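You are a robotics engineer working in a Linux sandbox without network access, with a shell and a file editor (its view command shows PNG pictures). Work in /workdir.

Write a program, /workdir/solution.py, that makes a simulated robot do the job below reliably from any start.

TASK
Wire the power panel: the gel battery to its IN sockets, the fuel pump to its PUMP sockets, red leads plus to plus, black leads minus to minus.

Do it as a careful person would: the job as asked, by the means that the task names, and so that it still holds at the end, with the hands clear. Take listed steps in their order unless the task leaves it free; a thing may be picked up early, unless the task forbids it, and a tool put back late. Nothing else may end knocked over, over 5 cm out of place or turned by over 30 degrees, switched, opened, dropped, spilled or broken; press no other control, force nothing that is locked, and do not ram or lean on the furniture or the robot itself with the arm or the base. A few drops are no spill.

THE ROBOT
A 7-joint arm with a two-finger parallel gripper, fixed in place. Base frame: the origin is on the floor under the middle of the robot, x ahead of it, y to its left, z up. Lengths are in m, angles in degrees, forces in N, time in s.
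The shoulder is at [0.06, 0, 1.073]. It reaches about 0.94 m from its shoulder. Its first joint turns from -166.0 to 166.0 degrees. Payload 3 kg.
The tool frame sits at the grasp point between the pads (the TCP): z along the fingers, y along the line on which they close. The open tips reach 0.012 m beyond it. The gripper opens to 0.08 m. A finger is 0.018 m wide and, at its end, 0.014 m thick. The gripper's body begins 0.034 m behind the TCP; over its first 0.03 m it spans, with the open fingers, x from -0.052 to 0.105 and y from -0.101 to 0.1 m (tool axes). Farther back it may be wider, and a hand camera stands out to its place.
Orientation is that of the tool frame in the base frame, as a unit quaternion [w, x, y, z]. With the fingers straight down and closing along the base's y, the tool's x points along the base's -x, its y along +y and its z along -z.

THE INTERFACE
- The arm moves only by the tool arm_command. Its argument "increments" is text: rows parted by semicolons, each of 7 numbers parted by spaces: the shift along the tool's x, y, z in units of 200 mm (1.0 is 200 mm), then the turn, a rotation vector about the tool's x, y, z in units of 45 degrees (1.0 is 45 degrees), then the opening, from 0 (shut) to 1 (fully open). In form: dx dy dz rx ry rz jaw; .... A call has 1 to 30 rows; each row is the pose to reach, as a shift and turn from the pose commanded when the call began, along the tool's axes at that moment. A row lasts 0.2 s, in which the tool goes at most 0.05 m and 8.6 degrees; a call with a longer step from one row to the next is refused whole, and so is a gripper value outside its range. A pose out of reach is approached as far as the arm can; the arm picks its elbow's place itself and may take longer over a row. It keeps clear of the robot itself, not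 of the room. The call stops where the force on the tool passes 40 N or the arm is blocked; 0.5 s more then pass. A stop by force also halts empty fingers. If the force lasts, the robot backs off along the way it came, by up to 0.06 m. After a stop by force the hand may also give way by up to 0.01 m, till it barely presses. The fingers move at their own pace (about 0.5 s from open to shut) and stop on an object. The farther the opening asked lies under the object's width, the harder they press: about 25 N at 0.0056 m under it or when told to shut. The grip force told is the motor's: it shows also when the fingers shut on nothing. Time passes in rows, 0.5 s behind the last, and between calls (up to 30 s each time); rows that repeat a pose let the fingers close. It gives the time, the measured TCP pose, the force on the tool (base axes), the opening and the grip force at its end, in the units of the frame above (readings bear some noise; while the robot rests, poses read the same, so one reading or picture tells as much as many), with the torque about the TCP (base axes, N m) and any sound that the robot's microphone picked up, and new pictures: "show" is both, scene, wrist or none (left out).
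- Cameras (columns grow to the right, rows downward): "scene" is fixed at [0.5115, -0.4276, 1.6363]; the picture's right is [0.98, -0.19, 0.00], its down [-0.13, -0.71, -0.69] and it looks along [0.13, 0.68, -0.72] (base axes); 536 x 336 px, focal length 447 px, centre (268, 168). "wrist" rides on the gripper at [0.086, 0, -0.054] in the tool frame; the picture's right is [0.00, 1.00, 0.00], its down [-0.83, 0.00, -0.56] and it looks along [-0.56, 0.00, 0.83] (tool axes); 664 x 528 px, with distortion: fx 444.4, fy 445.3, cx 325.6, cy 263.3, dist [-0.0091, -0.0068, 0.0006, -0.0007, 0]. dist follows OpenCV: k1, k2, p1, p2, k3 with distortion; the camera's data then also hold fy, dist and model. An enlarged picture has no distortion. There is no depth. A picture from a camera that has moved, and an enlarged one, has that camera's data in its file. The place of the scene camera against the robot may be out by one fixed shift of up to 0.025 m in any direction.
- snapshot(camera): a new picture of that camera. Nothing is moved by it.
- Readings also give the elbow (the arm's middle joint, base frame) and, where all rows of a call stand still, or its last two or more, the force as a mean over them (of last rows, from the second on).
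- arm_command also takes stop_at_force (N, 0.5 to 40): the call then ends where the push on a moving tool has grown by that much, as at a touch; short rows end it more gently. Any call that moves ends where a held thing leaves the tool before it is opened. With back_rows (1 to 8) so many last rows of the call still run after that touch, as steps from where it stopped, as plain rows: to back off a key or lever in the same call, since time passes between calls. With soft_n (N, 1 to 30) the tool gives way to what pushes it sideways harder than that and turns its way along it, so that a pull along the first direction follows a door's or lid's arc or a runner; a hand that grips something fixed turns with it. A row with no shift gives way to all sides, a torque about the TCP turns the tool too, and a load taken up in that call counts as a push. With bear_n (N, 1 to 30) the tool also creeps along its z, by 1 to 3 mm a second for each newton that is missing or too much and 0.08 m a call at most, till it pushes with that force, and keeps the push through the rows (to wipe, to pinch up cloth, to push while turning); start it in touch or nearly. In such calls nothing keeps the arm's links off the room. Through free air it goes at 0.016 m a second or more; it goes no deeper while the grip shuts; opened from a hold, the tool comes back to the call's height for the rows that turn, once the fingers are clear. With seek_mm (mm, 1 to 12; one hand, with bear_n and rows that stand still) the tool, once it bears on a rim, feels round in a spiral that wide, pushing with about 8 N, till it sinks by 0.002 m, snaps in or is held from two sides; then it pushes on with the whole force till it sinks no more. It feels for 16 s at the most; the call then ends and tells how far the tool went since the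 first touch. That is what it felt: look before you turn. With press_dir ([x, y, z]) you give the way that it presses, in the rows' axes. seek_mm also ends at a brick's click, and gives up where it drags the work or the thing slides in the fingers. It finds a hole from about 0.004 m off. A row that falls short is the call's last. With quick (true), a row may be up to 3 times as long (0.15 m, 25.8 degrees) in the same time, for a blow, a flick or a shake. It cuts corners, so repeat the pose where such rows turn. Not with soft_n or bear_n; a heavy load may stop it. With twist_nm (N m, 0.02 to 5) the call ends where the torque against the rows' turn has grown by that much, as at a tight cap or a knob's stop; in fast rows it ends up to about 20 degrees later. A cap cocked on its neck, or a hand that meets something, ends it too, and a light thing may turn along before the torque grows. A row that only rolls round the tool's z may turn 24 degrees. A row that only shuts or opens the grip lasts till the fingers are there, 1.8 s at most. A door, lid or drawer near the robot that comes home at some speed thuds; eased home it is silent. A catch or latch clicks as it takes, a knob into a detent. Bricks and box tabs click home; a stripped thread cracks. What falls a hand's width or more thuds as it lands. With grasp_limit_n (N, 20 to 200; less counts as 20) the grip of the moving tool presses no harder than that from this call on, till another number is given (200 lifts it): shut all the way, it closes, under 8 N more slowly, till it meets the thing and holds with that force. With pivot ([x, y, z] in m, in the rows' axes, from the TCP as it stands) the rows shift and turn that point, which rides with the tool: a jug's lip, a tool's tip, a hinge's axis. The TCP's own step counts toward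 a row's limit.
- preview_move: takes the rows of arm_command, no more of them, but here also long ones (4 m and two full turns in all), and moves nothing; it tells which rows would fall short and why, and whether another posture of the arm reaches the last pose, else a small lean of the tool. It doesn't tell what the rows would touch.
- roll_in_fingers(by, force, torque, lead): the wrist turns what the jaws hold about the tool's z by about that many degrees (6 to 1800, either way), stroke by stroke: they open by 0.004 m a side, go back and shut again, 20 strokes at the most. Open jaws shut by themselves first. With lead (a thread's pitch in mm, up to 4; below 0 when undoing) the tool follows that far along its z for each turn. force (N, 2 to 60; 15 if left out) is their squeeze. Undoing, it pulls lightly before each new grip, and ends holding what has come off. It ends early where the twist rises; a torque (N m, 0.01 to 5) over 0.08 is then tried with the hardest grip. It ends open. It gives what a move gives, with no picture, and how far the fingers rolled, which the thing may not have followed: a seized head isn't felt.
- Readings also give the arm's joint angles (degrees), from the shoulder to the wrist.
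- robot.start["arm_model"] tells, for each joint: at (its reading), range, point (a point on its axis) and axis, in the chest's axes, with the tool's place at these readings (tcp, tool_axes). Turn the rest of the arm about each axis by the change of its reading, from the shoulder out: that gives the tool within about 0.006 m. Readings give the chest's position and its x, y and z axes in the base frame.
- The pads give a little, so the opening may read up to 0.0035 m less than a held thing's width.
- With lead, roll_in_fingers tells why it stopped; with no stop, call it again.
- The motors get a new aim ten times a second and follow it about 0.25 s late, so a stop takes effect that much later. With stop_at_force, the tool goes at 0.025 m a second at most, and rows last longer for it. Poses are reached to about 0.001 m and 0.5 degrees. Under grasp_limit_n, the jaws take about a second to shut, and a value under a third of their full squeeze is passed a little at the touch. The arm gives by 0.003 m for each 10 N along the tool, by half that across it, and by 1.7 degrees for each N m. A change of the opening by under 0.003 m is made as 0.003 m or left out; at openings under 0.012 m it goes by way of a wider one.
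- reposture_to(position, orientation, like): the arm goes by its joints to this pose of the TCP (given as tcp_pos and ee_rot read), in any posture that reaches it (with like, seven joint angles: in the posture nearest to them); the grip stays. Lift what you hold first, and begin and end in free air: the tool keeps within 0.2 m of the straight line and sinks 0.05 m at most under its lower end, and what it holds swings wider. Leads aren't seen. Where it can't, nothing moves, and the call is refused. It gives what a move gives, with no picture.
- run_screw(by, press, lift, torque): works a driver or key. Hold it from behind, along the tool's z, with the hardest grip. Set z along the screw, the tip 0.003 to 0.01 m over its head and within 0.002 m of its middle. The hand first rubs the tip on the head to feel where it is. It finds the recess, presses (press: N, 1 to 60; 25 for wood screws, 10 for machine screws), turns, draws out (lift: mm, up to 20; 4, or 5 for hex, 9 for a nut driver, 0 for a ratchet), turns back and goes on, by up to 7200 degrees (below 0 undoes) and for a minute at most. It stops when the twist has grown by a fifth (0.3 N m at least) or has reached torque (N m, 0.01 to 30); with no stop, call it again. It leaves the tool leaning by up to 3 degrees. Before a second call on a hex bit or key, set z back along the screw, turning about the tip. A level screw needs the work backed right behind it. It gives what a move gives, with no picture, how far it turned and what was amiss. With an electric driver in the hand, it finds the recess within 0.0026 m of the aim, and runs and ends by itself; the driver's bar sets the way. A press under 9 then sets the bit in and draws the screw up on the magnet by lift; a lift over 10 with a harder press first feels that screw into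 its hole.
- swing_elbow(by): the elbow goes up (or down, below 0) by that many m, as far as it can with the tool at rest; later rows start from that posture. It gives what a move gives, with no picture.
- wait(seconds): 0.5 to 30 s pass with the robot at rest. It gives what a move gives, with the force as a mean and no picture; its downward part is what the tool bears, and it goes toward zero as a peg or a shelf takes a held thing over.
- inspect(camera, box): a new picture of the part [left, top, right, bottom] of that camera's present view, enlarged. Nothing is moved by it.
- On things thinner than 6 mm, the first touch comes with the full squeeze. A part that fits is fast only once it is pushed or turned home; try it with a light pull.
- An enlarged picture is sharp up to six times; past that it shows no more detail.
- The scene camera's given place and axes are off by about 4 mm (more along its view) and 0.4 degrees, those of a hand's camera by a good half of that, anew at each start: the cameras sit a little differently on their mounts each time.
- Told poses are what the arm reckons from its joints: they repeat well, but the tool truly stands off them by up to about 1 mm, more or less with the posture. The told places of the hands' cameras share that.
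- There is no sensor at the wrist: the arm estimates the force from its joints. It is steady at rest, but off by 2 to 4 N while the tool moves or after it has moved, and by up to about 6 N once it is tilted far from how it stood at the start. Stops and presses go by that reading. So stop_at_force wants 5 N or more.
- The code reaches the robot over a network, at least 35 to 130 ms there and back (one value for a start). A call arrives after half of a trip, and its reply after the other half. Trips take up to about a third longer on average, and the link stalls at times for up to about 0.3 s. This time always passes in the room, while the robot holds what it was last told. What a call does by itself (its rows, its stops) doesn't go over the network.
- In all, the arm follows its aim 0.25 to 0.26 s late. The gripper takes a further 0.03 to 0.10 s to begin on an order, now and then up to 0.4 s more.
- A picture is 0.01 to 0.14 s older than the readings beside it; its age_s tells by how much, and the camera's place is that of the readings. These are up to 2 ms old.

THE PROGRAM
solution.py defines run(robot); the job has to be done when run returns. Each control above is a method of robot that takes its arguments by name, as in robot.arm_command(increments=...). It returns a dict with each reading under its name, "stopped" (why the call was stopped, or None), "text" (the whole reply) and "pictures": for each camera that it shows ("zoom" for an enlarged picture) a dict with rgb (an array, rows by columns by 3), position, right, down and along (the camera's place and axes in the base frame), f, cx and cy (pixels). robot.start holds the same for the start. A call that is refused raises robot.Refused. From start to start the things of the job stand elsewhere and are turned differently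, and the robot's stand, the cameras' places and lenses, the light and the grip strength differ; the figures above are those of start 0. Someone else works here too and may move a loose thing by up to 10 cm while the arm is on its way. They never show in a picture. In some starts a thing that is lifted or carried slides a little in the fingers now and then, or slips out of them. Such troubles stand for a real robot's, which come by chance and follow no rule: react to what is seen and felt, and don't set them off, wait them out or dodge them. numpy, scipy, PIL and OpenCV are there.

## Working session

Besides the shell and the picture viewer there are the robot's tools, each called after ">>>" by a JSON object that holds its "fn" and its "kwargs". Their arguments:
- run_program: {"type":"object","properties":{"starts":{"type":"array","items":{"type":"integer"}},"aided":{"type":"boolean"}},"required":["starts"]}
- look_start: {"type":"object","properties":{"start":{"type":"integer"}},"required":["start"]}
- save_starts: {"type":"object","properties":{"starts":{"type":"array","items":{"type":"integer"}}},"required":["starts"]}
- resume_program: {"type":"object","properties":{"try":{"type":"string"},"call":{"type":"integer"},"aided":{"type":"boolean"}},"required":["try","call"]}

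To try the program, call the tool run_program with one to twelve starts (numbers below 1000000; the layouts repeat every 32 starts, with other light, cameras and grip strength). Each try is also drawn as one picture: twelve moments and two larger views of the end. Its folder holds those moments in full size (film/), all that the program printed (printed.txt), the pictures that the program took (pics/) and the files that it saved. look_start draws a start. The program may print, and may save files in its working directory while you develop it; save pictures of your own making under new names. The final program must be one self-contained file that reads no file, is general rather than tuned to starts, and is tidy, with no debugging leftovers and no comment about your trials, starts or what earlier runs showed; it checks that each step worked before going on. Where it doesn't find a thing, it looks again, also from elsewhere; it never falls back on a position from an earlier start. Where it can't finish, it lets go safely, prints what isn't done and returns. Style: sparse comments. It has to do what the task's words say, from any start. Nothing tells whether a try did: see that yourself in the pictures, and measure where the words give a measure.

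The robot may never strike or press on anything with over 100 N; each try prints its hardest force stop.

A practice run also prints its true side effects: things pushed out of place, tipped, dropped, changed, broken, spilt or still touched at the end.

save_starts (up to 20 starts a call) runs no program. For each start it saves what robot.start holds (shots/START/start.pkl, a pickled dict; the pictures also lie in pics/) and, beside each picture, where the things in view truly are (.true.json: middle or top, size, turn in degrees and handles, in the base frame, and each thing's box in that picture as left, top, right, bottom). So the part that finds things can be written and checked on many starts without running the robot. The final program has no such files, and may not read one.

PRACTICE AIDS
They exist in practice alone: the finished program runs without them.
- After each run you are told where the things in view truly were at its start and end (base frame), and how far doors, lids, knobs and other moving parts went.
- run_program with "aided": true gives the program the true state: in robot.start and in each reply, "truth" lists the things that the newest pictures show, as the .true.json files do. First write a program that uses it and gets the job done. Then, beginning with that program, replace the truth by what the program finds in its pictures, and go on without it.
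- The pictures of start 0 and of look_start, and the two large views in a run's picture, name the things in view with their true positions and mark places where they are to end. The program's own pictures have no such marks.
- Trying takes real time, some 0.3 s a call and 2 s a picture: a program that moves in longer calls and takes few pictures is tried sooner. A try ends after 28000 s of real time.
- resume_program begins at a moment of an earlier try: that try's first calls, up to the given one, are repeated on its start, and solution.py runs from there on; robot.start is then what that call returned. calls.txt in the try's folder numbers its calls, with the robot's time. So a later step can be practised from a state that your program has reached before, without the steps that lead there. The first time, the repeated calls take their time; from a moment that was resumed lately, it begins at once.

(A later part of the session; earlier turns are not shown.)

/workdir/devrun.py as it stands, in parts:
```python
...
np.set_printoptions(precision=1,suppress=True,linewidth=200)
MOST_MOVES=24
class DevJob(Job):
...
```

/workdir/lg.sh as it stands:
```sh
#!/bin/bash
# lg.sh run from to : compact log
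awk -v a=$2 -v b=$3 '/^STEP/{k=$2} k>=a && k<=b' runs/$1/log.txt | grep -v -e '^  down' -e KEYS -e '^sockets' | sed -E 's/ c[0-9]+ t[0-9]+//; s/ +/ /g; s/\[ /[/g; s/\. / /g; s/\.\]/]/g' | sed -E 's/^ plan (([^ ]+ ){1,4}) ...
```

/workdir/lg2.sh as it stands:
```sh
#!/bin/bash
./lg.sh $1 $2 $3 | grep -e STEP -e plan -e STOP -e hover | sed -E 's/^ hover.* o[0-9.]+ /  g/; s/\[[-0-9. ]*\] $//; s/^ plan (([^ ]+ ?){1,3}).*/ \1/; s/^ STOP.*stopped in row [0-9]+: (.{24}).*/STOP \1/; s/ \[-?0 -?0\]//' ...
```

```bash
cd /workdir; grep -h -e held -e press runs/012_start51/log.txt | cut -c1-150 | head -16; ./lg2.sh 012_start55 0 20
```

```text
  held c131 t233 [128.8 -49.2  59.6] F [-0. -2.  1.] o10.9 [-0.2 35.5 -9.8] -1.0 
  press c134 t240 [129.  -20.   58.1] F [ 0. -6.  0.] o10.9 heard: snap it sank and bears again, or 
  held c152 t268 [ 94.7 -49.   58.9] F [-1. -1.  2.] o10.9 [ -0.   35.5 -10.8] -1.2 
  press c155 t274 [ 93.5 -20.7  58.2] F [-2. -5.  2.] o10.9 heard: snap it sank and bears again, or 
  held c173 t302 [229.2 -49.4  58.9] F [-1. -2.  1.] o10.9 [ -0.   35.5 -11.2] -2.8 
  press c176 t309 [228.3 -20.   57.1] F [-1. -5.  1.] o10.9 heard: snap it sank and bears again, or 
  held c194 t337 [263.2 -49.2  59.6] F [-1. -3.  1.] o10.9 [ -0.2  35.5 -11.3] -1.0 
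  press c197 t344 [262.8 -20.   58.7] F [-2. -6.  0.] o10.9 heard: snap it sank and bears again, or 
  held c232 t402 [-61.5 -49.3  58.5] F [-1. -2. -0.] o10.9 [  0.   35.5 -10. ] -2.5 
  press c235 t409 [-61.2 -20.5  57.8] F [ 1. -6.  0.] o10.9 heard: snap it sank and bears again, or 
  held c253 t436 [-187.5  -49.2   59.8] F [ 0. -2.  1.] o10.9 [ -0.4  35.5 -10.1] -0.8 
  press c256 t442 [-186.6  -19.9   58.9] F [ 1. -7.  0.] o10.9 heard: snap it sank and bears again, or 
  held c292 t503 [-95.7 -49.2  59. ] F [-0. -2.  0.] o10.9 [  0.   35.5 -10.2] -1.0 
  press c295 t510 [-95.4 -20.9  59. ] F [-1. -7.  3.] o10.9 heard: snap it sank and bears again, or 
  held c313 t539 [-221.   -48.9   59.4] F [ 0. -1.  0.] o10.9 [ 0.  35.5 -9.6] -1.5 
  press c316 t545 [-220.5  -21.7   58.4] F [-0. -6.  2.] o10.9 heard: snap it sank and bears again, or 

0 -336,-95,17 -218,-58,17 | -157,-68,-24 -43,-117,-23 | 30,-70,-7 136,-98,-3 | 93,-93,2 216,-79,5 T200001 3/2 b1R! b1L@-26 b3L! g0 0.65 
1 -336,-95,20 -218,-59,20 | -157,-64,-25 in | 31,-71,-8 137,-98,-4 | 93,-93,2 216,-78,3 T200001 3/2 b1L@-26 r0L@-32 r0R@-16 g0 0.73 
2 -336,-95,24 -216,-57,22 | -262,-67,32 in | 31,-71,-8 137,-98,-3 | 93,-93,2 216,-78,3 T100001 0/1 3/2 b3L! b3R! r0L@-38 g0 0.64 
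3 -336,-95,25 -216,-57,23 | -262,-66,32 in | 31,-71,-9 137,-98,-4 | in 216,-79,1 T100001 0/1 2/3 b3R! r0L@-32 r0R@-16 g0 0.64 
4 -336,-94,24 -216,-57,22 | -263,-66,32 in | 31,-70,-8 137,-98,-3 | in in T100001 0/1 2/3 r0L@-38 r0R@-32 r2L@8 g0 0.76 
5 -380,-62,1 -223,-53,-26 | -262,-66,32 in | 31,-71,-8 137,-98,-4 | in in T100001 0/1 2/3 r0R@-32 r2L@8 r2R! g0 0.73 
6 -386,-65,-31 -321,-64,5 | -261,-66,33 in | 31,-71,-8 137,-98,-3 | in in T000001 2/3 r2L@8 r2R! r2L! g0 0.78 
7 -386,-65,-31 -321,-64,5 | -261,-66,33 in | 81,-61,-10 140,-102,25 | in in T000001 3/2 r2R! r2L! b1L! g6 [-21.7 -15.8] 0.76 
8 -386,-65,-31 -321,-64,5 | -261,-66,33 in | 85,-59,21 in | in in T000001 2/3 r2L! b1L! r0R@-24 g6 [-11.9 -1.1] 0.76 
9 -386,-65,-31 -321,-65,7 | -261,-66,33 in | in in | in in T000001 2/3 b1L! r0R@-24 r0L@-32 g0 0.70 
10 -386,-65,-31 -321,-65,6 | in in | in in | in in T000001 2/3 r0R@-24 r0L@-30 r0R@-14 g0 0.78 
11 -381,-61,16 -240,-62,1 | in in | in in | in in T000001 2/3 r0L@-30 r0R@-14 r0L! g0 0.77 
12 -300,-62,-4 -238,-65,33 | in in | in in | in in T000001 2/3 r0R@-14 r0L! r0R! g2 [-10.8 -5.2] 0.76 
13 -296,-60,24 -139,-60,-2 | in in | in in | in in T100001 0/1 2/3 r0L! r0R! cost g0 0.77 
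14 in -140,-59,10 | in in | in in | in in T100001 0/1 2/3 r0R! cost g2 0.77 
15 in in | in in | in in | in in T100001 0/1 2/3 
```

View /workdir/runs/012_start55/film.png

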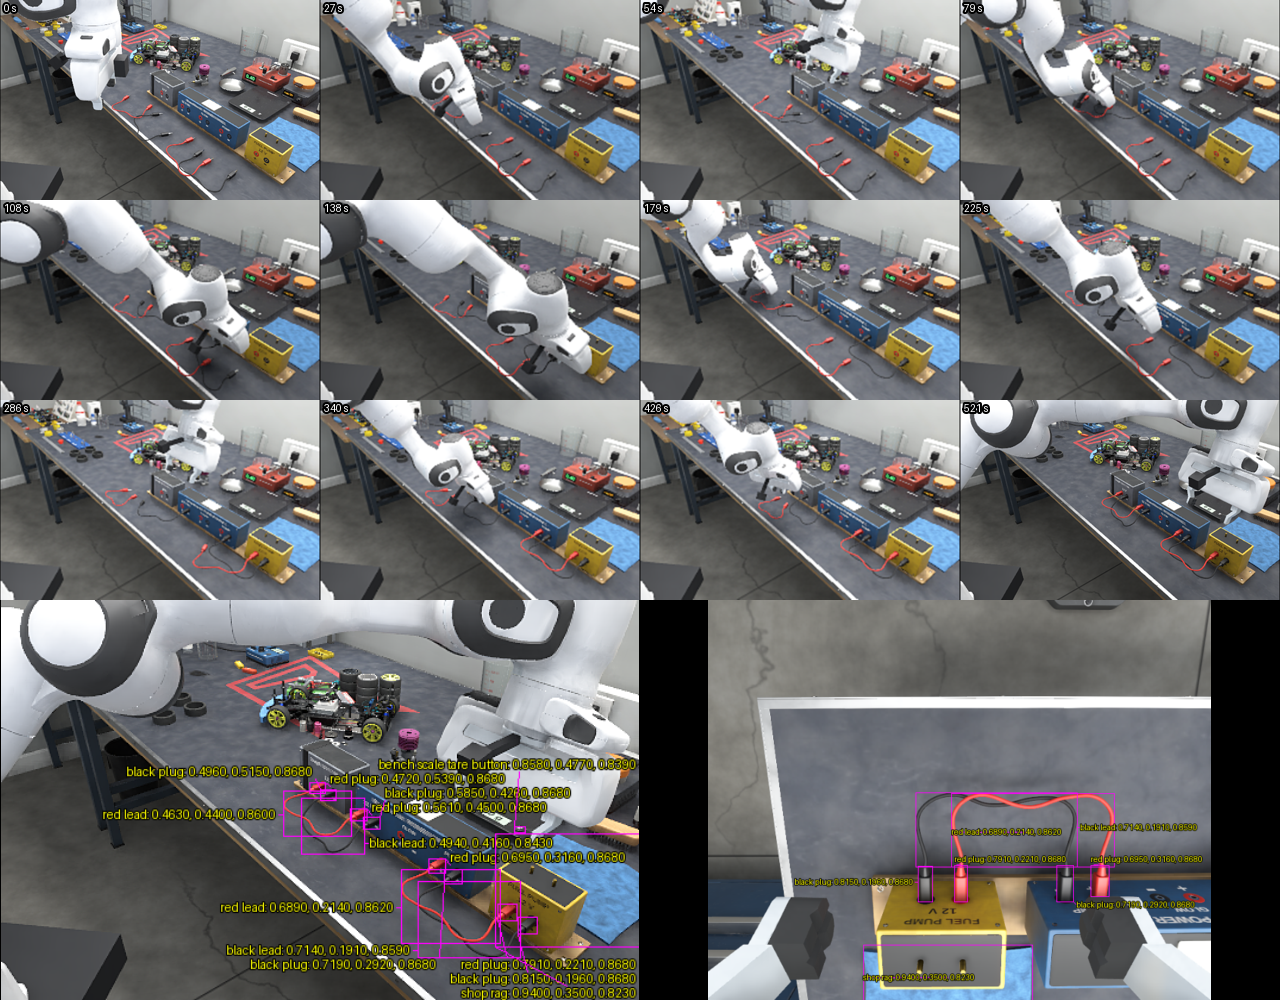

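```bash
cd /workdir && sed -i 's/^MOST_MOVES=24/MOST_MOVES=32/' devrun.py && cat lib.py devrun.py > solution.py && cp -r src src_013
```

```text
(no output)
```

>>> {"fn": "run_program", "kwargs": {"starts": [10,11,12,13,14,15,17,21,26,28,29,31], "aided": true}}

```text
start 10: the program ran to its end; ended at 384 s after 238 calls; force stops 0; side effects: none; picture: runs/013_start10/film.png
truly, at the start (base frame, m): red lead middle [0.303, 0.302, 0.821]; red plug middle [0.292, 0.399, 0.826], turned -31.0 degrees; red plug middle [0.398, 0.335, 0.826], turned -35.0 degrees; black lead middle [0.421, 0.233, 0.822]; black plug middle [0.454, 0.326, 0.826], turned -58.0 degrees; black plug middle [0.519, 0.22, 0.826], turned -58.0 degrees; red lead middle [0.567, 0.099, 0.822]; red plug middle [0.617, 0.185, 0.826], turned -69.0 degrees; red plug middle [0.661, 0.069, 0.826], turned -69.0 degrees; black lead middle [0.686, -0.05, 0.822]; black plug middle [0.741, 0.033, 0.826], turned -72.0 degrees; black plug middle [0.778, -0.085, 0.826], turned -72.0 degrees
truly, at the end (base frame, m): red lead middle [0.463, 0.299, 0.861]; red plug middle [0.472, 0.397, 0.868], turned -45.0 degrees; black lead middle [0.486, 0.275, 0.859]; black plug middle [0.496, 0.373, 0.868], turned -45.0 degrees; black plug middle [0.585, 0.285, 0.868], turned -45.0 degrees; red lead middle [0.686, 0.074, 0.86]; red plug middle [0.695, 0.175, 0.868], turned -45.0 degrees; red plug middle [0.791, 0.079, 0.868], turned -45.0 degrees; black lead middle [0.715, 0.05, 0.86]; black plug middle [0.719, 0.151, 0.868], turned -45.0 degrees; black plug middle [0.815, 0.055, 0.868], turned -45.0 degrees; shop rag middle [0.94, 0.209, 0.823], its own corners [[0.797, 0.205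, 0.823], [0.939, 0.068, 0.823], [1.077, 0.211, 0.824], [0.934, 0.348, 0.823]], 100% lying open
truly, parts that move: bench scale tare button slides from 0 (shut) to 2 (open) mm: -0 at the start, -0 to -0 on the way, -0 at the end
None [1 1 1 1 1 1 1 1] moves 11 plan12

start 11: the program ran to its end; ended at 679 s after 390 calls; force stops 0; side effects: none; picture: runs/013_start11/film.png
truly, at the start (base frame, m): red lead middle [0.374, 0.486, 0.822]; red plug middle [0.34, 0.579, 0.826], turned -18.0 degrees; red plug middle [0.458, 0.54, 0.826], turned -18.0 degrees; black lead middle [0.573, 0.294, 0.824]; black plug middle [0.584, 0.393, 0.826], turned -44.0 degrees; black plug middle [0.672, 0.306, 0.826], turned -45.0 degrees; red lead middle [0.613, 0.261, 0.824]; red plug middle [0.613, 0.361, 0.826], turned -37.0 degrees; red plug middle [0.707, 0.281, 0.826], turned -38.0 degrees; black lead middle [0.71, 0.119, 0.822]; black plug middle [0.74, 0.213, 0.826], turned -56.0 degrees; black plug middle [0.809, 0.11, 0.826], turned -56.0 degrees
truly, at the end (base frame, m): red lead middle [0.498, 0.476, 0.859]; red plug middle [0.507, 0.574, 0.868], turned -45.0 degrees; red plug middle [0.596, 0.486, 0.868], turned -45.0 degrees; black lead middle [0.521, 0.452, 0.862]; black plug middle [0.532, 0.55, 0.868], turned -45.0 degrees; black plug middle [0.62, 0.462, 0.868], turned -45.0 degrees; red lead middle [0.725, 0.25, 0.86]; red plug middle [0.73, 0.352, 0.868], turned -45.0 degrees; red plug middle [0.826, 0.256, 0.868], turned -45.0 degrees; black lead middle [0.748, 0.227, 0.863]; black plug middle [0.754, 0.328, 0.868], turned -45.0 degrees; black plug middle [0.85, 0.232, 0.868], turned -45.0 degrees; shop rag middle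 [0.975, 0.386, 0.823], its own corners [[0.832, 0.382, 0.823], [0.975, 0.246, 0.823], [1.112, 0.389, 0.824], [0.97, 0.525, 0.823]], 100% lying open
truly, parts that move: bench scale tare button slides from 0 (shut) to 2 (open) mm: -0 at the start, -0 to -0 on the way, -0 at the end
None [1 1 1 1 1 1 1 1] moves 20 plan16

start 12: the program ran to its end; ended at 482 s after 285 calls; force stops 0; side effects: none; picture: runs/013_start12/film.png
truly, at the start (base frame, m): red lead middle [0.395, 0.433, 0.822]; red plug middle [0.39, 0.531, 0.826], turned -36.0 degrees; red plug middle [0.491, 0.459, 0.826], turned -36.0 degrees; black lead middle [0.522, 0.269, 0.822]; black plug middle [0.509, 0.366, 0.826], turned -31.0 degrees; black plug middle [0.615, 0.302, 0.826], turned -31.0 degrees; red lead middle [0.648, 0.169, 0.822]; red plug middle [0.64, 0.268, 0.826], turned -34.0 degrees; red plug middle [0.742, 0.198, 0.826], turned -34.0 degrees; black lead middle [0.748, 0.036, 0.822]; black plug middle [0.738, 0.134, 0.826], turned -33.0 degrees; black plug middle [0.842, 0.066, 0.826], turned -33.0 degrees
truly, at the end (base frame, m): red lead middle [0.507, 0.393, 0.858]; red plug middle [0.507, 0.503, 0.868], turned -45.0 degrees; red plug middle [0.596, 0.415, 0.868], turned -42.0 degrees; black lead middle [0.522, 0.387, 0.85]; black plug middle [0.532, 0.479, 0.868], turned -45.0 degrees; black plug middle [0.62, 0.391, 0.868], turned -45.0 degrees; red lead middle [0.725, 0.18, 0.859]; red plug middle [0.73, 0.281, 0.868], turned -45.0 degrees; red plug middle [0.826, 0.185, 0.868], turned -45.0 degrees; black lead middle [0.751, 0.154, 0.861]; black plug middle [0.755, 0.257, 0.868], turned -45.0 degrees; black plug middle [0.85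, 0.161, 0.868], turned -45.0 degrees; shop rag middle [0.976, 0.315, 0.823], its own corners [[0.832, 0.311, 0.823], [0.975, 0.174, 0.823], [1.112, 0.317, 0.824], [0.97, 0.454, 0.823]], 100% lying open
truly, parts that move: bench scale tare button slides from 0 (shut) to 2 (open) mm: -0 at the start, -0 to -0 on the way, -0 at the end
None [1 1 1 1 1 1 1 1] moves 14 plan12 12stop

start 13: the program ran to its end; ended at 353 s after 221 calls; force stops 0; side effects: none; picture: runs/013_start13/film.png
truly, at the start (base frame, m): red lead middle [0.261, 0.324, 0.82]; red plug middle [0.27, 0.423, 0.826], turned -44.0 degrees; red plug middle [0.359, 0.336, 0.826], turned -44.0 degrees; black lead middle [0.411, 0.235, 0.822]; black plug middle [0.474, 0.311, 0.826], turned -79.0 degrees; black plug middle [0.499, 0.189, 0.826], turned -79.0 degrees; red lead middle [0.553, 0.1, 0.822]; red plug middle [0.571, 0.197, 0.826], turned -50.0 degrees; red plug middle [0.652, 0.103, 0.826], turned -50.0 degrees; black lead middle [0.628, -0.028, 0.82]; black plug middle [0.665, 0.063, 0.826], turned -61.0 degrees; black plug middle [0.726, -0.045, 0.826], turned -61.0 degrees
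truly, at the end (base frame, m): red lead middle [0.426, 0.332, 0.86]; red plug middle [0.437, 0.433, 0.868], turned -45.0 degrees; red plug middle [0.525, 0.344, 0.868], turned -45.0 degrees; black lead middle [0.451, 0.311, 0.86]; black plug middle [0.461, 0.409, 0.868], turned -45.0 degrees; black plug middle [0.549, 0.32, 0.868], turned -45.0 degrees; red lead middle [0.654, 0.109, 0.859]; red plug middle [0.66, 0.21, 0.868], turned -45.0 degrees; red plug middle [0.755, 0.114, 0.868], turned -45.0 degrees; black lead middle [0.68, 0.082, 0.861]; black plug middle [0.684, 0.186, 0.868], turned -45.0 degrees; black plug middle [0.779, 0.09, 0.868], turned -45.0 degrees; shop rag middle [0.905, 0.244, 0.823], its own corners [[0.761, 0.24, 0.823], [0.904, 0.104, 0.823], [1.041, 0.247, 0.824], [0.899, 0.383, 0.823]], 100% lying open
truly, parts that move: bench scale tare button slides from 0 (shut) to 2 (open) mm: -0 at the start, -0 to -0 on the way, -0 at the end
None [1 1 1 1 1 1 1 1] moves 10 plan10

start 14: the program ran to its end; ended at 387 s after 237 calls; force stops 0; side effects: none; picture: runs/013_start14/film.png
truly, at the start (base frame, m): red lead middle [0.458, 0.341, 0.822]; red plug middle [0.435, 0.437, 0.826], turned -25.0 degrees; red plug middle [0.547, 0.384, 0.826], turned -25.0 degrees; black lead middle [0.564, 0.245, 0.823]; black plug middle [0.626, 0.321, 0.826], turned -78.0 degrees; black plug middle [0.652, 0.2, 0.826], turned -77.0 degrees; red lead middle [0.645, 0.177, 0.822]; red plug middle [0.677, 0.271, 0.826], turned -57.0 degrees; red plug middle [0.743, 0.166, 0.826], turned -57.0 degrees; black lead middle [0.668, 0.123, 0.824]; black plug middle [0.725, 0.213, 0.826], turned -76.0 degrees; black plug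 middle [0.754, 0.093, 0.826], turned -76.0 degrees
truly, at the end (base frame, m): red lead middle [0.498, 0.405, 0.858]; red plug middle [0.508, 0.503, 0.868], turned -45.0 degrees; red plug middle [0.596, 0.415, 0.868], turned -45.0 degrees; black lead middle [0.522, 0.381, 0.861]; black plug middle [0.532, 0.479, 0.868], turned -45.0 degrees; black plug middle [0.62, 0.391, 0.868], turned -45.0 degrees; red lead middle [0.723, 0.181, 0.86]; red plug middle [0.73, 0.281, 0.868], turned -45.0 degrees; red plug middle [0.826, 0.185, 0.868], turned -45.0 degrees; black lead middle [0.758, 0.148, 0.86]; black plug middle [0.754, 0.257, 0.868], turned -45.0 degrees; black plug middle [0.85, 0.161, 0.868], turned -45.0 degrees; shop rag middle [0.976, 0.315, 0.823], its own corners [[0.832, 0.311, 0.823], [0.975, 0.174, 0.823], [1.112, 0.317, 0.824], [0.97, 0.454, 0.823]], 100% lying open
truly, parts that move: bench scale tare button slides from 0 (shut) to 2 (open) mm: -0 at the start, -0 to -0 on the way, -0 at the end
None [1 1 1 1 1 1 1 1] moves 11 plan11

start 15: the program ran to its end; ended at 378 s after 239 calls; force stops 0; side effects: none; picture: runs/013_start15/film.png
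truly, at the start (base frame, m): red lead middle [0.272, 0.37, 0.822]; red plug middle [0.269, 0.469, 0.826], turned -37.0 degrees; red plug middle [0.368, 0.394, 0.826], turned -37.0 degrees; black lead middle [0.404, 0.201, 0.821]; black plug middle [0.424, 0.298, 0.826], turned -51.0 degrees; black plug middle [0.503, 0.202, 0.826], turned -51.0 degrees; red lead middle [0.524, 0.106, 0.822]; red plug middle [0.569, 0.193, 0.826], turned -66.0 degrees; red plug middle [0.619, 0.08, 0.826], turned -66.0 degrees; black lead middle [0.66, 0.042, 0.825]; black plug middle [0.661, 0.141, 0.826], turned -40.0 degrees; black plug middle [0.756, 0.062, 0.826], turned -40.0 degrees
truly, at the end (base frame, m): red lead middle [0.427, 0.334, 0.861]; red plug middle [0.437, 0.433, 0.868], turned -45.0 degrees; red plug middle [0.525, 0.344, 0.868], turned -45.0 degrees; black lead middle [0.451, 0.311, 0.859]; black plug middle [0.461, 0.409, 0.868], turned -45.0 degrees; black plug middle [0.549, 0.32, 0.868], turned -45.0 degrees; red lead middle [0.654, 0.109, 0.861]; red plug middle [0.66, 0.21, 0.868], turned -45.0 degrees; red plug middle [0.755, 0.114, 0.868], turned -45.0 degrees; black lead middle [0.679, 0.085, 0.863]; black plug middle [0.684, 0.186, 0.868], turned -45.0 degrees; black plug middle [0.779, 0.09, 0.868], turned -45.0 degrees; shop rag middle [0.905, 0.244, 0.823], its own corners [[0.761, 0.24, 0.823], [0.904, 0.104, 0.823], [1.041, 0.247, 0.824], [0.899, 0.383, 0.823]], 100% lying open
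truly, parts that move: bench scale tare button slides from 0 (shut) to 2 (open) mm: -0 at the start, -0 to -0 on the way, -0 at the end
None [1 1 1 1 1 1 1 1] moves 11 plan10 5r

start 17: the program ran to its end; ended at 382 s after 238 calls; force stops 0; side effects: none; picture: runs/013_start17/film.png
truly, at the start (base frame, m): red lead middle [0.404, 0.371, 0.822]; red plug middle [0.417, 0.469, 0.826], turned -46.0 degrees; red plug middle [0.503, 0.38, 0.826], turned -46.0 degrees; black lead middle [0.402, 0.308, 0.823]; black plug middle [0.437, 0.401, 0.826], turned -59.0 degrees; black plug middle [0.5, 0.294, 0.826], turned -60.0 degrees; red lead middle [0.548, 0.167, 0.822]; red plug middle [0.578, 0.261, 0.826], turned -57.0 degrees; red plug middle [0.646, 0.158, 0.826], turned -57.0 degrees; black lead middle [0.695, -0.001, 0.822]; black plug middle [0.674, 0.095, 0.826], turned -27.0 degrees; black plug middle [0.785, 0.04, 0.826], turned -26.0 degrees
truly, at the end (base frame, m): red lead middle [0.427, 0.405, 0.859]; red plug middle [0.437, 0.503, 0.868], turned -45.0 degrees; red plug middle [0.525, 0.415, 0.868], turned -45.0 degrees; black lead middle [0.451, 0.381, 0.861]; black plug middle [0.461, 0.479, 0.868], turned -45.0 degrees; black plug middle [0.549, 0.391, 0.868], turned -45.0 degrees; red lead middle [0.654, 0.18, 0.859]; red plug middle [0.66, 0.281, 0.868], turned -45.0 degrees; red plug middle [0.755, 0.185, 0.868], turned -45.0 degrees; black lead middle [0.678, 0.155, 0.862]; black plug middle [0.684, 0.257, 0.868], turned -45.0 degrees; black plug middle [0.779, 0.161, 0.868], turned -45.0 degrees; shop rag middle [0.905, 0.315, 0.823], its own corners [[0.761, 0.311, 0.823], [0.904, 0.174, 0.823], [1.041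, 0.317, 0.824], [0.899, 0.454, 0.823]], 100% lying open
truly, parts that move: bench scale tare button slides from 0 (shut) to 2 (open) mm: -0 at the start, -0 to -0 on the way, -0 at the end
None [1 1 1 1 1 1 1 1] moves 11 plan11

start 21: the program ran to its end; ended at 659 s after 387 calls; force stops 0; side effects: none; picture: runs/013_start21/film.png
truly, at the start (base frame, m): red lead middle [0.346, 0.475, 0.822]; red plug middle [0.328, 0.573, 0.826], turned -28.0 degrees; red plug middle [0.437, 0.514, 0.826], turned -28.0 degrees; black lead middle [0.556, 0.294, 0.822]; black plug middle [0.569, 0.392, 0.826], turned -47.0 degrees; black plug middle [0.654, 0.302, 0.826], turned -47.0 degrees; red lead middle [0.556, 0.209, 0.822]; red plug middle [0.56, 0.308, 0.826], turned -42.0 degrees; red plug middle [0.653, 0.226, 0.826], turned -42.0 degrees; black lead middle [0.776, 0.065, 0.822]; black plug middle [0.772, 0.164, 0.826], turned -37.0 degrees; black plug middle [0.872, 0.09, 0.826], turned -37.0 degrees
truly, at the end (base frame, m): red lead middle [0.462, 0.442, 0.856]; red plug middle [0.472, 0.539, 0.868], turned -45.0 degrees; red plug middle [0.56, 0.451, 0.868], turned -45.0 degrees; black lead middle [0.486, 0.417, 0.859]; black plug middle [0.496, 0.515, 0.868], turned -45.0 degrees; black plug middle [0.585, 0.427, 0.868], turned -45.0 degrees; red lead middle [0.7, 0.255, 0.867]; red plug middle [0.695, 0.316, 0.868], turned -45.0 degrees; red plug middle [0.79, 0.221, 0.868], turned -45.0 degrees; black lead middle [0.719, 0.185, 0.854]; black plug middle [0.719, 0.292, 0.868], turned -45.0 degrees; black plug middle [0.814, 0.197, 0.868], turned -45.0 degrees; shop rag middle [0.94, 0.351, 0.823], its own corners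 [[0.796, 0.346, 0.823], [0.939, 0.21, 0.823], [1.077, 0.353, 0.824], [0.934, 0.489, 0.823]], 100% lying open
truly, parts that move: bench scale tare button slides from 0 (shut) to 2 (open) mm: -0 at the start, -0 to -0 on the way, -0 at the end
None [1 1 1 1 1 1 1 1] moves 19 plan19 16r 16r 16r 16r 16r 16nosnap

start 26: the program ran to its end; ended at 392 s after 238 calls; force stops 0; side effects: none; picture: runs/013_start26/film.png
truly, at the start (base frame, m): red lead middle [0.37, 0.393, 0.822]; red plug middle [0.376, 0.491, 0.826], turned -43.0 degrees; red plug middle [0.468, 0.407, 0.826], turned -43.0 degrees; black lead middle [0.48, 0.282, 0.822]; black plug middle [0.512, 0.375, 0.826], turned -58.0 degrees; black plug middle [0.578, 0.27, 0.826], turned -58.0 degrees; red lead middle [0.604, 0.193, 0.822]; red plug middle [0.656, 0.277, 0.826], turned -69.0 degrees; red plug middle [0.697, 0.16, 0.826], turned -71.0 degrees; black lead middle [0.797, 0.012, 0.822]; black plug middle [0.755, 0.102, 0.826], turned -14.0 degrees; black plug middle [0.876, 0.072, 0.826], turned -14.0 degrees
truly, at the end (base frame, m): red lead middle [0.498, 0.405, 0.858]; red plug middle [0.508, 0.503, 0.868], turned -45.0 degrees; red plug middle [0.596, 0.415, 0.868], turned -45.0 degrees; black lead middle [0.527, 0.379, 0.86]; black plug middle [0.532, 0.479, 0.868], turned -45.0 degrees; black plug middle [0.62, 0.391, 0.868], turned -45.0 degrees; red lead middle [0.723, 0.178, 0.86]; red plug middle [0.73, 0.281, 0.868], turned -45.0 degrees; red plug middle [0.826, 0.185, 0.868], turned -45.0 degrees; black lead middle [0.751, 0.156, 0.86]; black plug middle [0.755, 0.257, 0.868], turned -45.0 degrees; black plug middle [0.85, 0.161, 0.868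], turned -45.0 degrees; shop rag middle [0.976, 0.315, 0.823], its own corners [[0.832, 0.311, 0.823], [0.975, 0.174, 0.823], [1.112, 0.317, 0.824], [0.97, 0.454, 0.823]], 100% lying open
truly, parts that move: bench scale tare button slides from 0 (shut) to 2 (open) mm: -0 at the start, -0 to -0 on the way, -0 at the end
None [1 1 1 1 1 1 1 1] moves 11 plan9

start 28: the program ran to its end; ended at 603 s after 357 calls; force stops 0; side effects: none; picture: runs/013_start28/film.png
truly, at the start (base frame, m): red lead middle [0.295, 0.598, 0.822]; red plug middle [0.338, 0.687, 0.826], turned -64.0 degrees; red plug middle [0.391, 0.575, 0.826], turned -64.0 degrees; black lead middle [0.555, 0.324, 0.822]; black plug middle [0.569, 0.422, 0.826], turned -44.0 degrees; black plug middle [0.655, 0.333, 0.826], turned -47.0 degrees; red lead middle [0.541, 0.363, 0.824]; red plug middle [0.536, 0.461, 0.826], turned -36.0 degrees; red plug middle [0.636, 0.388, 0.826], turned -36.0 degrees; black lead middle [0.744, 0.145, 0.822]; black plug middle [0.749, 0.244, 0.826], turned -42.0 degrees; black plug middle [0.841, 0.16, 0.826], turned -42.0 degrees
truly, at the end (base frame, m): red lead middle [0.462, 0.511, 0.86]; red plug middle [0.472, 0.61, 0.868], turned -45.0 degrees; red plug middle [0.561, 0.521, 0.868], turned -45.0 degrees; black lead middle [0.488, 0.489, 0.854]; black plug middle [0.496, 0.585, 0.868], turned -45.0 degrees; black plug middle [0.585, 0.497, 0.868], turned -45.0 degrees; red lead middle [0.689, 0.285, 0.861]; red plug middle [0.695, 0.387, 0.868], turned -45.0 degrees; red plug middle [0.791, 0.291, 0.868], turned -45.0 degrees; black lead middle [0.714, 0.261, 0.858]; black plug middle [0.719, 0.363, 0.868], turned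 -45.0 degrees; black plug middle [0.815, 0.267, 0.868], turned -45.0 degrees; nitro engine middle [0.628, 0.789, 0.865], turned -65.0 degrees
truly, parts that move: bench scale tare button slides from 0 (shut) to 2 (open) mm: -0 at the start, -0 to -0 on the way, -0 at the end; rear belt pulley turns from 0 (shut) to 360 (open) degrees: 1.9 at the start, 1.9 to 1.9 on the way, 1.9 at the end
None [1 1 1 1 1 1 1 1] moves 18 plan10 2stop

start 29: the program ran to its end; ended at 479 s after 289 calls; force stops 0; side effects: none; picture: runs/013_start29/film.png
truly, at the start (base frame, m): red lead middle [0.35, 0.474, 0.822]; red plug middle [0.331, 0.571, 0.826], turned -28.0 degrees; red plug middle [0.441, 0.512, 0.826], turned -28.0 degrees; black lead middle [0.516, 0.265, 0.823]; black plug middle [0.536, 0.362, 0.826], turned -50.0 degrees; black plug middle [0.615, 0.266, 0.826], turned -50.0 degrees; red lead middle [0.589, 0.232, 0.822]; red plug middle [0.589, 0.33, 0.826], turned -39.0 degrees; red plug middle [0.686, 0.253, 0.826], turned -39.0 degrees; black lead middle [0.754, 0.068, 0.822]; black plug middle [0.738, 0.165, 0.826], turned -29.0 degrees; black plug middle [0.846, 0.104, 0.826], turned -29.0 degrees
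truly, at the end (base frame, m): red lead middle [0.463, 0.44, 0.86]; red plug middle [0.472, 0.539, 0.868], turned -45.0 degrees; red plug middle [0.561, 0.45, 0.868], turned -45.0 degrees; black lead middle [0.487, 0.417, 0.858]; black plug middle [0.496, 0.515, 0.868], turned -45.0 degrees; black plug middle [0.585, 0.426, 0.868], turned -45.0 degrees; red lead middle [0.689, 0.215, 0.862]; red plug middle [0.695, 0.316, 0.868], turned -45.0 degrees; red plug middle [0.791, 0.221, 0.868], turned -45.0 degrees; black lead middle [0.714, 0.191, 0.859]; black plug middle [0.719, 0.292, 0.868], turned -44.0 degrees; black plug middle [0.815, 0.196, 0.868], turned -45.0 degrees; shop rag middle [0.94, 0.35, 0.823], its own corners [[0.797, 0.346, 0.823], [0.939, 0.21, 0.823], [1.077, 0.353, 0.824], [0.934, 0.489, 0.823]], 100% lying open
truly, parts that move: bench scale tare button slides from 0 (shut) to 2 (open) mm: -0 at the start, -0 to -0 on the way, -0 at the end
None [1 1 1 1 1 1 1 1] moves 14 plan12

start 31: the program ran to its end; ended at 455 s after 271 calls; force stops 0; side effects: none; picture: runs/013_start31/film.png
truly, at the start (base frame, m): red lead middle [0.335, 0.542, 0.822]; red plug middle [0.331, 0.641, 0.826], turned -37.0 degrees; red plug middle [0.431, 0.566, 0.826], turned -37.0 degrees; black lead middle [0.461, 0.42, 0.822]; black plug middle [0.458, 0.519, 0.826], turned -37.0 degrees; black plug middle [0.557, 0.443, 0.826], turned -37.0 degrees; red lead middle [0.627, 0.28, 0.822]; red plug middle [0.633, 0.379, 0.826], turned -42.0 degrees; red plug middle [0.724, 0.295, 0.826], turned -42.0 degrees; black lead middle [0.732, 0.148, 0.822]; black plug middle [0.786, 0.23, 0.826], turned -72.0 degrees; black plug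 middle [0.824, 0.112, 0.826], turned -72.0 degrees
truly, at the end (base frame, m): red lead middle [0.462, 0.511, 0.86]; red plug middle [0.472, 0.61, 0.868], turned -45.0 degrees; red plug middle [0.56, 0.521, 0.868], turned -45.0 degrees; black lead middle [0.486, 0.488, 0.858]; black plug middle [0.496, 0.586, 0.868], turned -45.0 degrees; black plug middle [0.585, 0.497, 0.868], turned -45.0 degrees; red lead middle [0.69, 0.286, 0.859]; red plug middle [0.695, 0.387, 0.868], turned -45.0 degrees; red plug middle [0.79, 0.292, 0.868], turned -45.0 degrees; black lead middle [0.713, 0.262, 0.862]; black plug middle [0.719, 0.363, 0.868], turned -45.0 degrees; black plug middle [0.814, 0.268, 0.868], turned -45.0 degrees; shop rag middle [0.94, 0.421, 0.823], its own corners [[0.796, 0.417, 0.823], [0.939, 0.281, 0.823], [1.077, 0.424, 0.824], [0.934, 0.56, 0.823]], 100% lying open
truly, parts that move: bench scale tare button slides from 0 (shut) to 2 (open) mm: -0 at the start, -0 to -0 on the way, -0 at the end
None [1 1 1 1 1 1 1 1] moves 13 plan11
```

```bash
cd /workdir; ./lg.sh 013_start12 12 14; echo; ./lg.sh 013_start28 2 3; echo; ./lg.sh 013_start15 5 5; echo; ./lg.sh 013_start21 16 17
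```

```text
STEP 12 c246 in-4 -188,-74,63 (1.00) | in-4 in-4 (0.87) | in-4 in-4 (0.97) | in-4 in-4 (0.85) T000001 0/1 3/2
 plan r0R@-2 r0R! cost 
 hover [-121.8 -145 100.7] F [-1 1 -2] o23.8 24 [0 0] 0.46 [-0.2 2.4 6.7] 
 shut [-117.2 -111.5 14.8] F [1 1 -1] o2.0 
 STOP 254 [-33 -137.6 85.6] [-6.1 4.6 -2.5] o2.0 stopped in row 21: the force on the tool changed by as much as was asked; the commanded pose now lies on the r
 laid [-116.7 -111 14.6] F [-0 1 1] o1.7 
STEP 13 c264 in-5 -37,-76,-50 (0.98) | in-4 in-5 (0.84) | in-5 in-5 (0.96) | in-4 in-5 (0.85) T000001 3/2
 plan r0R! cost 
 hover [-43 -135 99.4] F [1 2 -3] o24.4 4 [26.7 -24.2] 0.75 [-2.3 -0.4 0.7] 
 shut [-50 -85.6 16.5] F [1 1 -2] o11.3 
 held [-95 -49.3 58.3] F [-1 1 1] o11.3 [0.2 35.5 -10.5] -1.5 
 ready [-95.8 -41.3 56.9] F [-1 1 -0] o11.3 
 press [-95.5 -20.8 58 ] F [1 -2 1] o11.0 heard: snap it sank and bears again, or 
STEP 14 c285 in-5 in-5 (0.98) | in-4 in-4 (0.80) | in-4 in-5 (0.97) | in-4 in-6 (0.85) T100001 0/1 3/2

STEP 2 c52 -370,-45,-20 -253,-87,-19 (1.00) | -19,-70,3 105,-70,2 (0.94) | 22,-65,-26 54,-48,25 (1.00) | 198,-63,-2 356,-59,-24 (0.94) T000000
 plan b1L@-8 b1R@-4 b1L! r0R@-24 
 hover [-29.7 -139.6 100.4] F [-2 -1 1] o17.8 14 [0 0] 0.52 [0.8 -1.5 -6.4] 
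 STOP 56 [-19.6 -110.7 17.5] [-1.9 -0.1 3.9] o17.8 stopped in row 6: the force on the tool changed by as much as was asked; the commanded pose now lies on the ro
 shut [-18.5 -110.2 17.6] F [-1 -2 3] o2.2 
 laid [-83 -101.5 15.6] F [-1 1 4] o2.2 
STEP 3 c69 -370,-46,-19 -253,-88,-19 (1.00) | -87,-58,1 95,-68,-45 (0.92) | 21,-64,-30 54,-48,27 (0.98) | 200,-62,3 355,-59,-26 (0.96) T000000 1/2
 plan b3R! b1R@-4 b3L! b1L! 
 hover [334.2 -100.9 100.6] F [-1 -0 0] o21.6 0 [0 0] 0.56 [0.7 1.1 0.7] 
 shut [349 -71.4 16 ] F [-3 0 1] o11.0 
 held [264.6 -50.2 58.6] F [-4 1 1] o11.0 [-0.2 35.5 -10.4] -1.0 
 ready [264.4 -41.5 57.7] F [-2 -1 -0] o11.0 
 press [264.9 -19.3 57.8] F [0 -3 -0] o11.0 heard: snap it sank and bears again, or 

STEP 5 c115 -298,-62,-8 -240,-83,28 (1.00) | -132,-109,3 -39,-63,12 (0.96) | in-4 159,-126,-17 (1.00) | in-6 in-6 (0.82) T000001 2/3
 plan b1L! r0R@-14 r0L! r0R! 
 hover [-130.4 -155.6 101 ] F [-1 2 -0] o21.8 0 [0 0] 0.57 [-2.1 0 0.7] 
 shut [-132 -123.8 17.1] F [-0 1 -1] o11.3 
 held [-186.6 -49.5 57.2] F [-2 1 -1] o11.3 [-0.1 35.5 -11.5] -2.5 
 ready [-186.9 -41.6 58.5] F [-1 1 -1] o11.3 
 press [-187.3 -23.9 59.6] F [-1 1 -4] o11.3 it sank and bears again, or 
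 rock [-187 -19.4 58.2] F [-3 -27 1] o11.3 heard: snap 

STEP 16 c315 in-4 in-5 (0.99) | in-4 -5,-55,-41 (0.87) | in-4 in-5 (1.00) | 212,-76,-25 in-4 (0.90) T100001 1/0 2/3
 plan b3L! b1R! cost 
 hover [166.9 -146.4 99.2] F [-4 2 0] o22.5 0 [-26.2 -27.5] 0.61 [-2 -0.7 -1.7] 
 shut [204.6 -89.4 16.4] F [-3 1 -1] o10.9 
 held [129.7 -49.4 58 ] F [-1 -1 -1] o10.9 [0 35.5 -10.3] 0.2 
 ready [129.2 -42 57.5] F [-2 -1 -2] o10.9 
 press [129.1 -23 57.9] F [-3 -6 -1] o10.9 it sank and bears again, or 
 rock [129.3 -22.6 56.9] F [-6 -28 2] o10.9 
 rock [129.4 -22.6 56.6] F [-9 -29 6] o10.9 
 rock [129.4 -21.4 58.5] F [-8 -28 6] o10.9 
 rock [129.4 -20.6 58.6] F [-9 -28 4] o10.9 
 rock [129.7 -20.1 58.5] F [-8 -28 3] o10.9 
 laid [120 -77.3 16.9] F [-3 1 -1] o10.9 
STEP 17 c345 in-4 in-5 (0.99) | in-4 -5,-55,-40 (0.87) | in-4 in-5 (0.89) | 122,-63,0 in-4 (0.90) T100001 1/0 3/2
 plan b3L! b1R! cost 
 hover [143.6 -117.4 100 ] F [-2 1 -2] o27.3 8 [14.8 -8.2] 0.59 [-0.4 -1.8 -3.6] 
 shut [121.5 -78.8 16.6] F [-1 2 2] o10.9 
 held [129.9 -49.3 57.8] F [-2 2 -0] o10.9 [0.2 35.5 -10.9] -2.2 
 ready [129.5 -42.4 56.7] F [-2 -1 -4] o10.9 
 press [129.4 -23.8 57.9] F [-3 -4 0] o10.9 heard: snap it sank and bears again, or 
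```

```bash
cd /workdir && cat > t14.py <<'E'
# unexplained moves of leads between consecutive surveys, from the logs
import re,glob,sys,numpy as np
for run in sys.argv[1:]:
  for f in sorted(glob.glob(f'runs/{run}_start*/log.txt')):
    prev=None; mv=None
    for line in open(f):
        if line.startswith('STEP') and '|' in line:
            k=line.split()[1]; body=line.split(None,3)[3]
            L=[[None if t.startswith('in') else np.array(list(map(float,t.split(',')))) for t in part.split()[:2]] for part in body.split(' | ')]
            if prev:
                for i in range(4):
                    d=[np.linalg.norm((a-b)[:2]) if a is not None and b is not None else (0 if a is None and b is None else 99) for a,b in zip(L[i],prev[i])]
                    if i!=mv and max(d)>12: print(f.split('/')[1],'step',k,'lead',i,'moved',mv,np.round(d))
            prev=L
        if line.startswith(' plan') and len(line.split())>3: mv=int(line.split()[1][1])
        if line.startswith('  hover'):
            m=re.search(r'\] (\d\.\d\d) \[',line)
            if m and float(m.group(1))<0.3: print(f.split('/')[1],'step',k,'hover low',m.group(1))
E
python3 t14.py 012 013; ./lg2.sh 013_start28 0 4; grep -h held runs/013*/log.txt | awk '{print $NF}' | sort -n | tr '\n' ' '
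```

```text
0 -370,-46,-19 -253,-87,-19 | -18,-70,3 105,-71,3 | -70,-65,9 53,-46,8 | 235,-67,6 358,-61,2 T000100 2/1 b3L@20 b3R! b3L! g0 0.61 
1 -370,-45,-19 -253,-87,-19 | -20,-70,-1 105,-71,2 | -70,-65,9 53,-46,8 | 200,-62,2 356,-59,-24 T000100 2/1 r2L@2 r2R! r2L@16 g0 0.76 
2 -370,-45,-20 -253,-87,-19 | -19,-70,3 105,-70,2 | 22,-65,-26 54,-48,25 | 198,-63,-2 356,-59,-24 T000000 b1L@-8 b1R@-4 b1L! g14 0.52 STOP the force on the tool ch 
3 -370,-46,-19 -253,-88,-19 | -87,-58,1 95,-68,-45 | 21,-64,-30 54,-48,27 | 200,-62,3 355,-59,-26 T000000 1/2 b3R! b1R@-4 b3L! g0 0.56 
4 -370,-45,-19 -253,-87,-19 | -88,-60,-4 95,-68,-43 | 21,-64,-30 54,-48,27 | 198,-65,-17 in T000000 1/2 b1R@-4 b3L! b1L! g20 0.60 

-5.8 -4.5 -4.0 -2.8 -2.8 -2.5 -2.2 -2.2 -2.0 -2.0 -1.5 -1.5 -1.5 -1.5 -1.5 -1.5 -1.5 -1.5 -1.5 -1.2 -1.2 -1.2 -1.0 -1.0 -1.0 -1.0 -1.0 -1.0 -1.0 -1.0 -1.0 -1.0 -1.0 -1.0 -1.0 -1.0 -1.0 -1.0 -1.0 -1.0 -0.8 -0.8 -0.8 -0.8 -0.8 -0.8 -0.8 -0.5 -0.5 -0.5 -0.5 -0.5 -0.5 -0.5 -0.5 -0.5 -0.5 -0.5 -0.5 -0.5 -0.5 -0.5 -0.5 -0.5 -0.2 -0.2 -0.2 -0.2 -0.2 -0.2 -0.2 -0.2 0.0 0.0 0.0 0.0 0.0 0.0 0.0 0.0 0.0 0.0 0.2 0.2 0.2 0.5 0.5 0.5 0.8 0.8 0.8 1.0 1.0 1.0 1.0 1.2 1.8 
```

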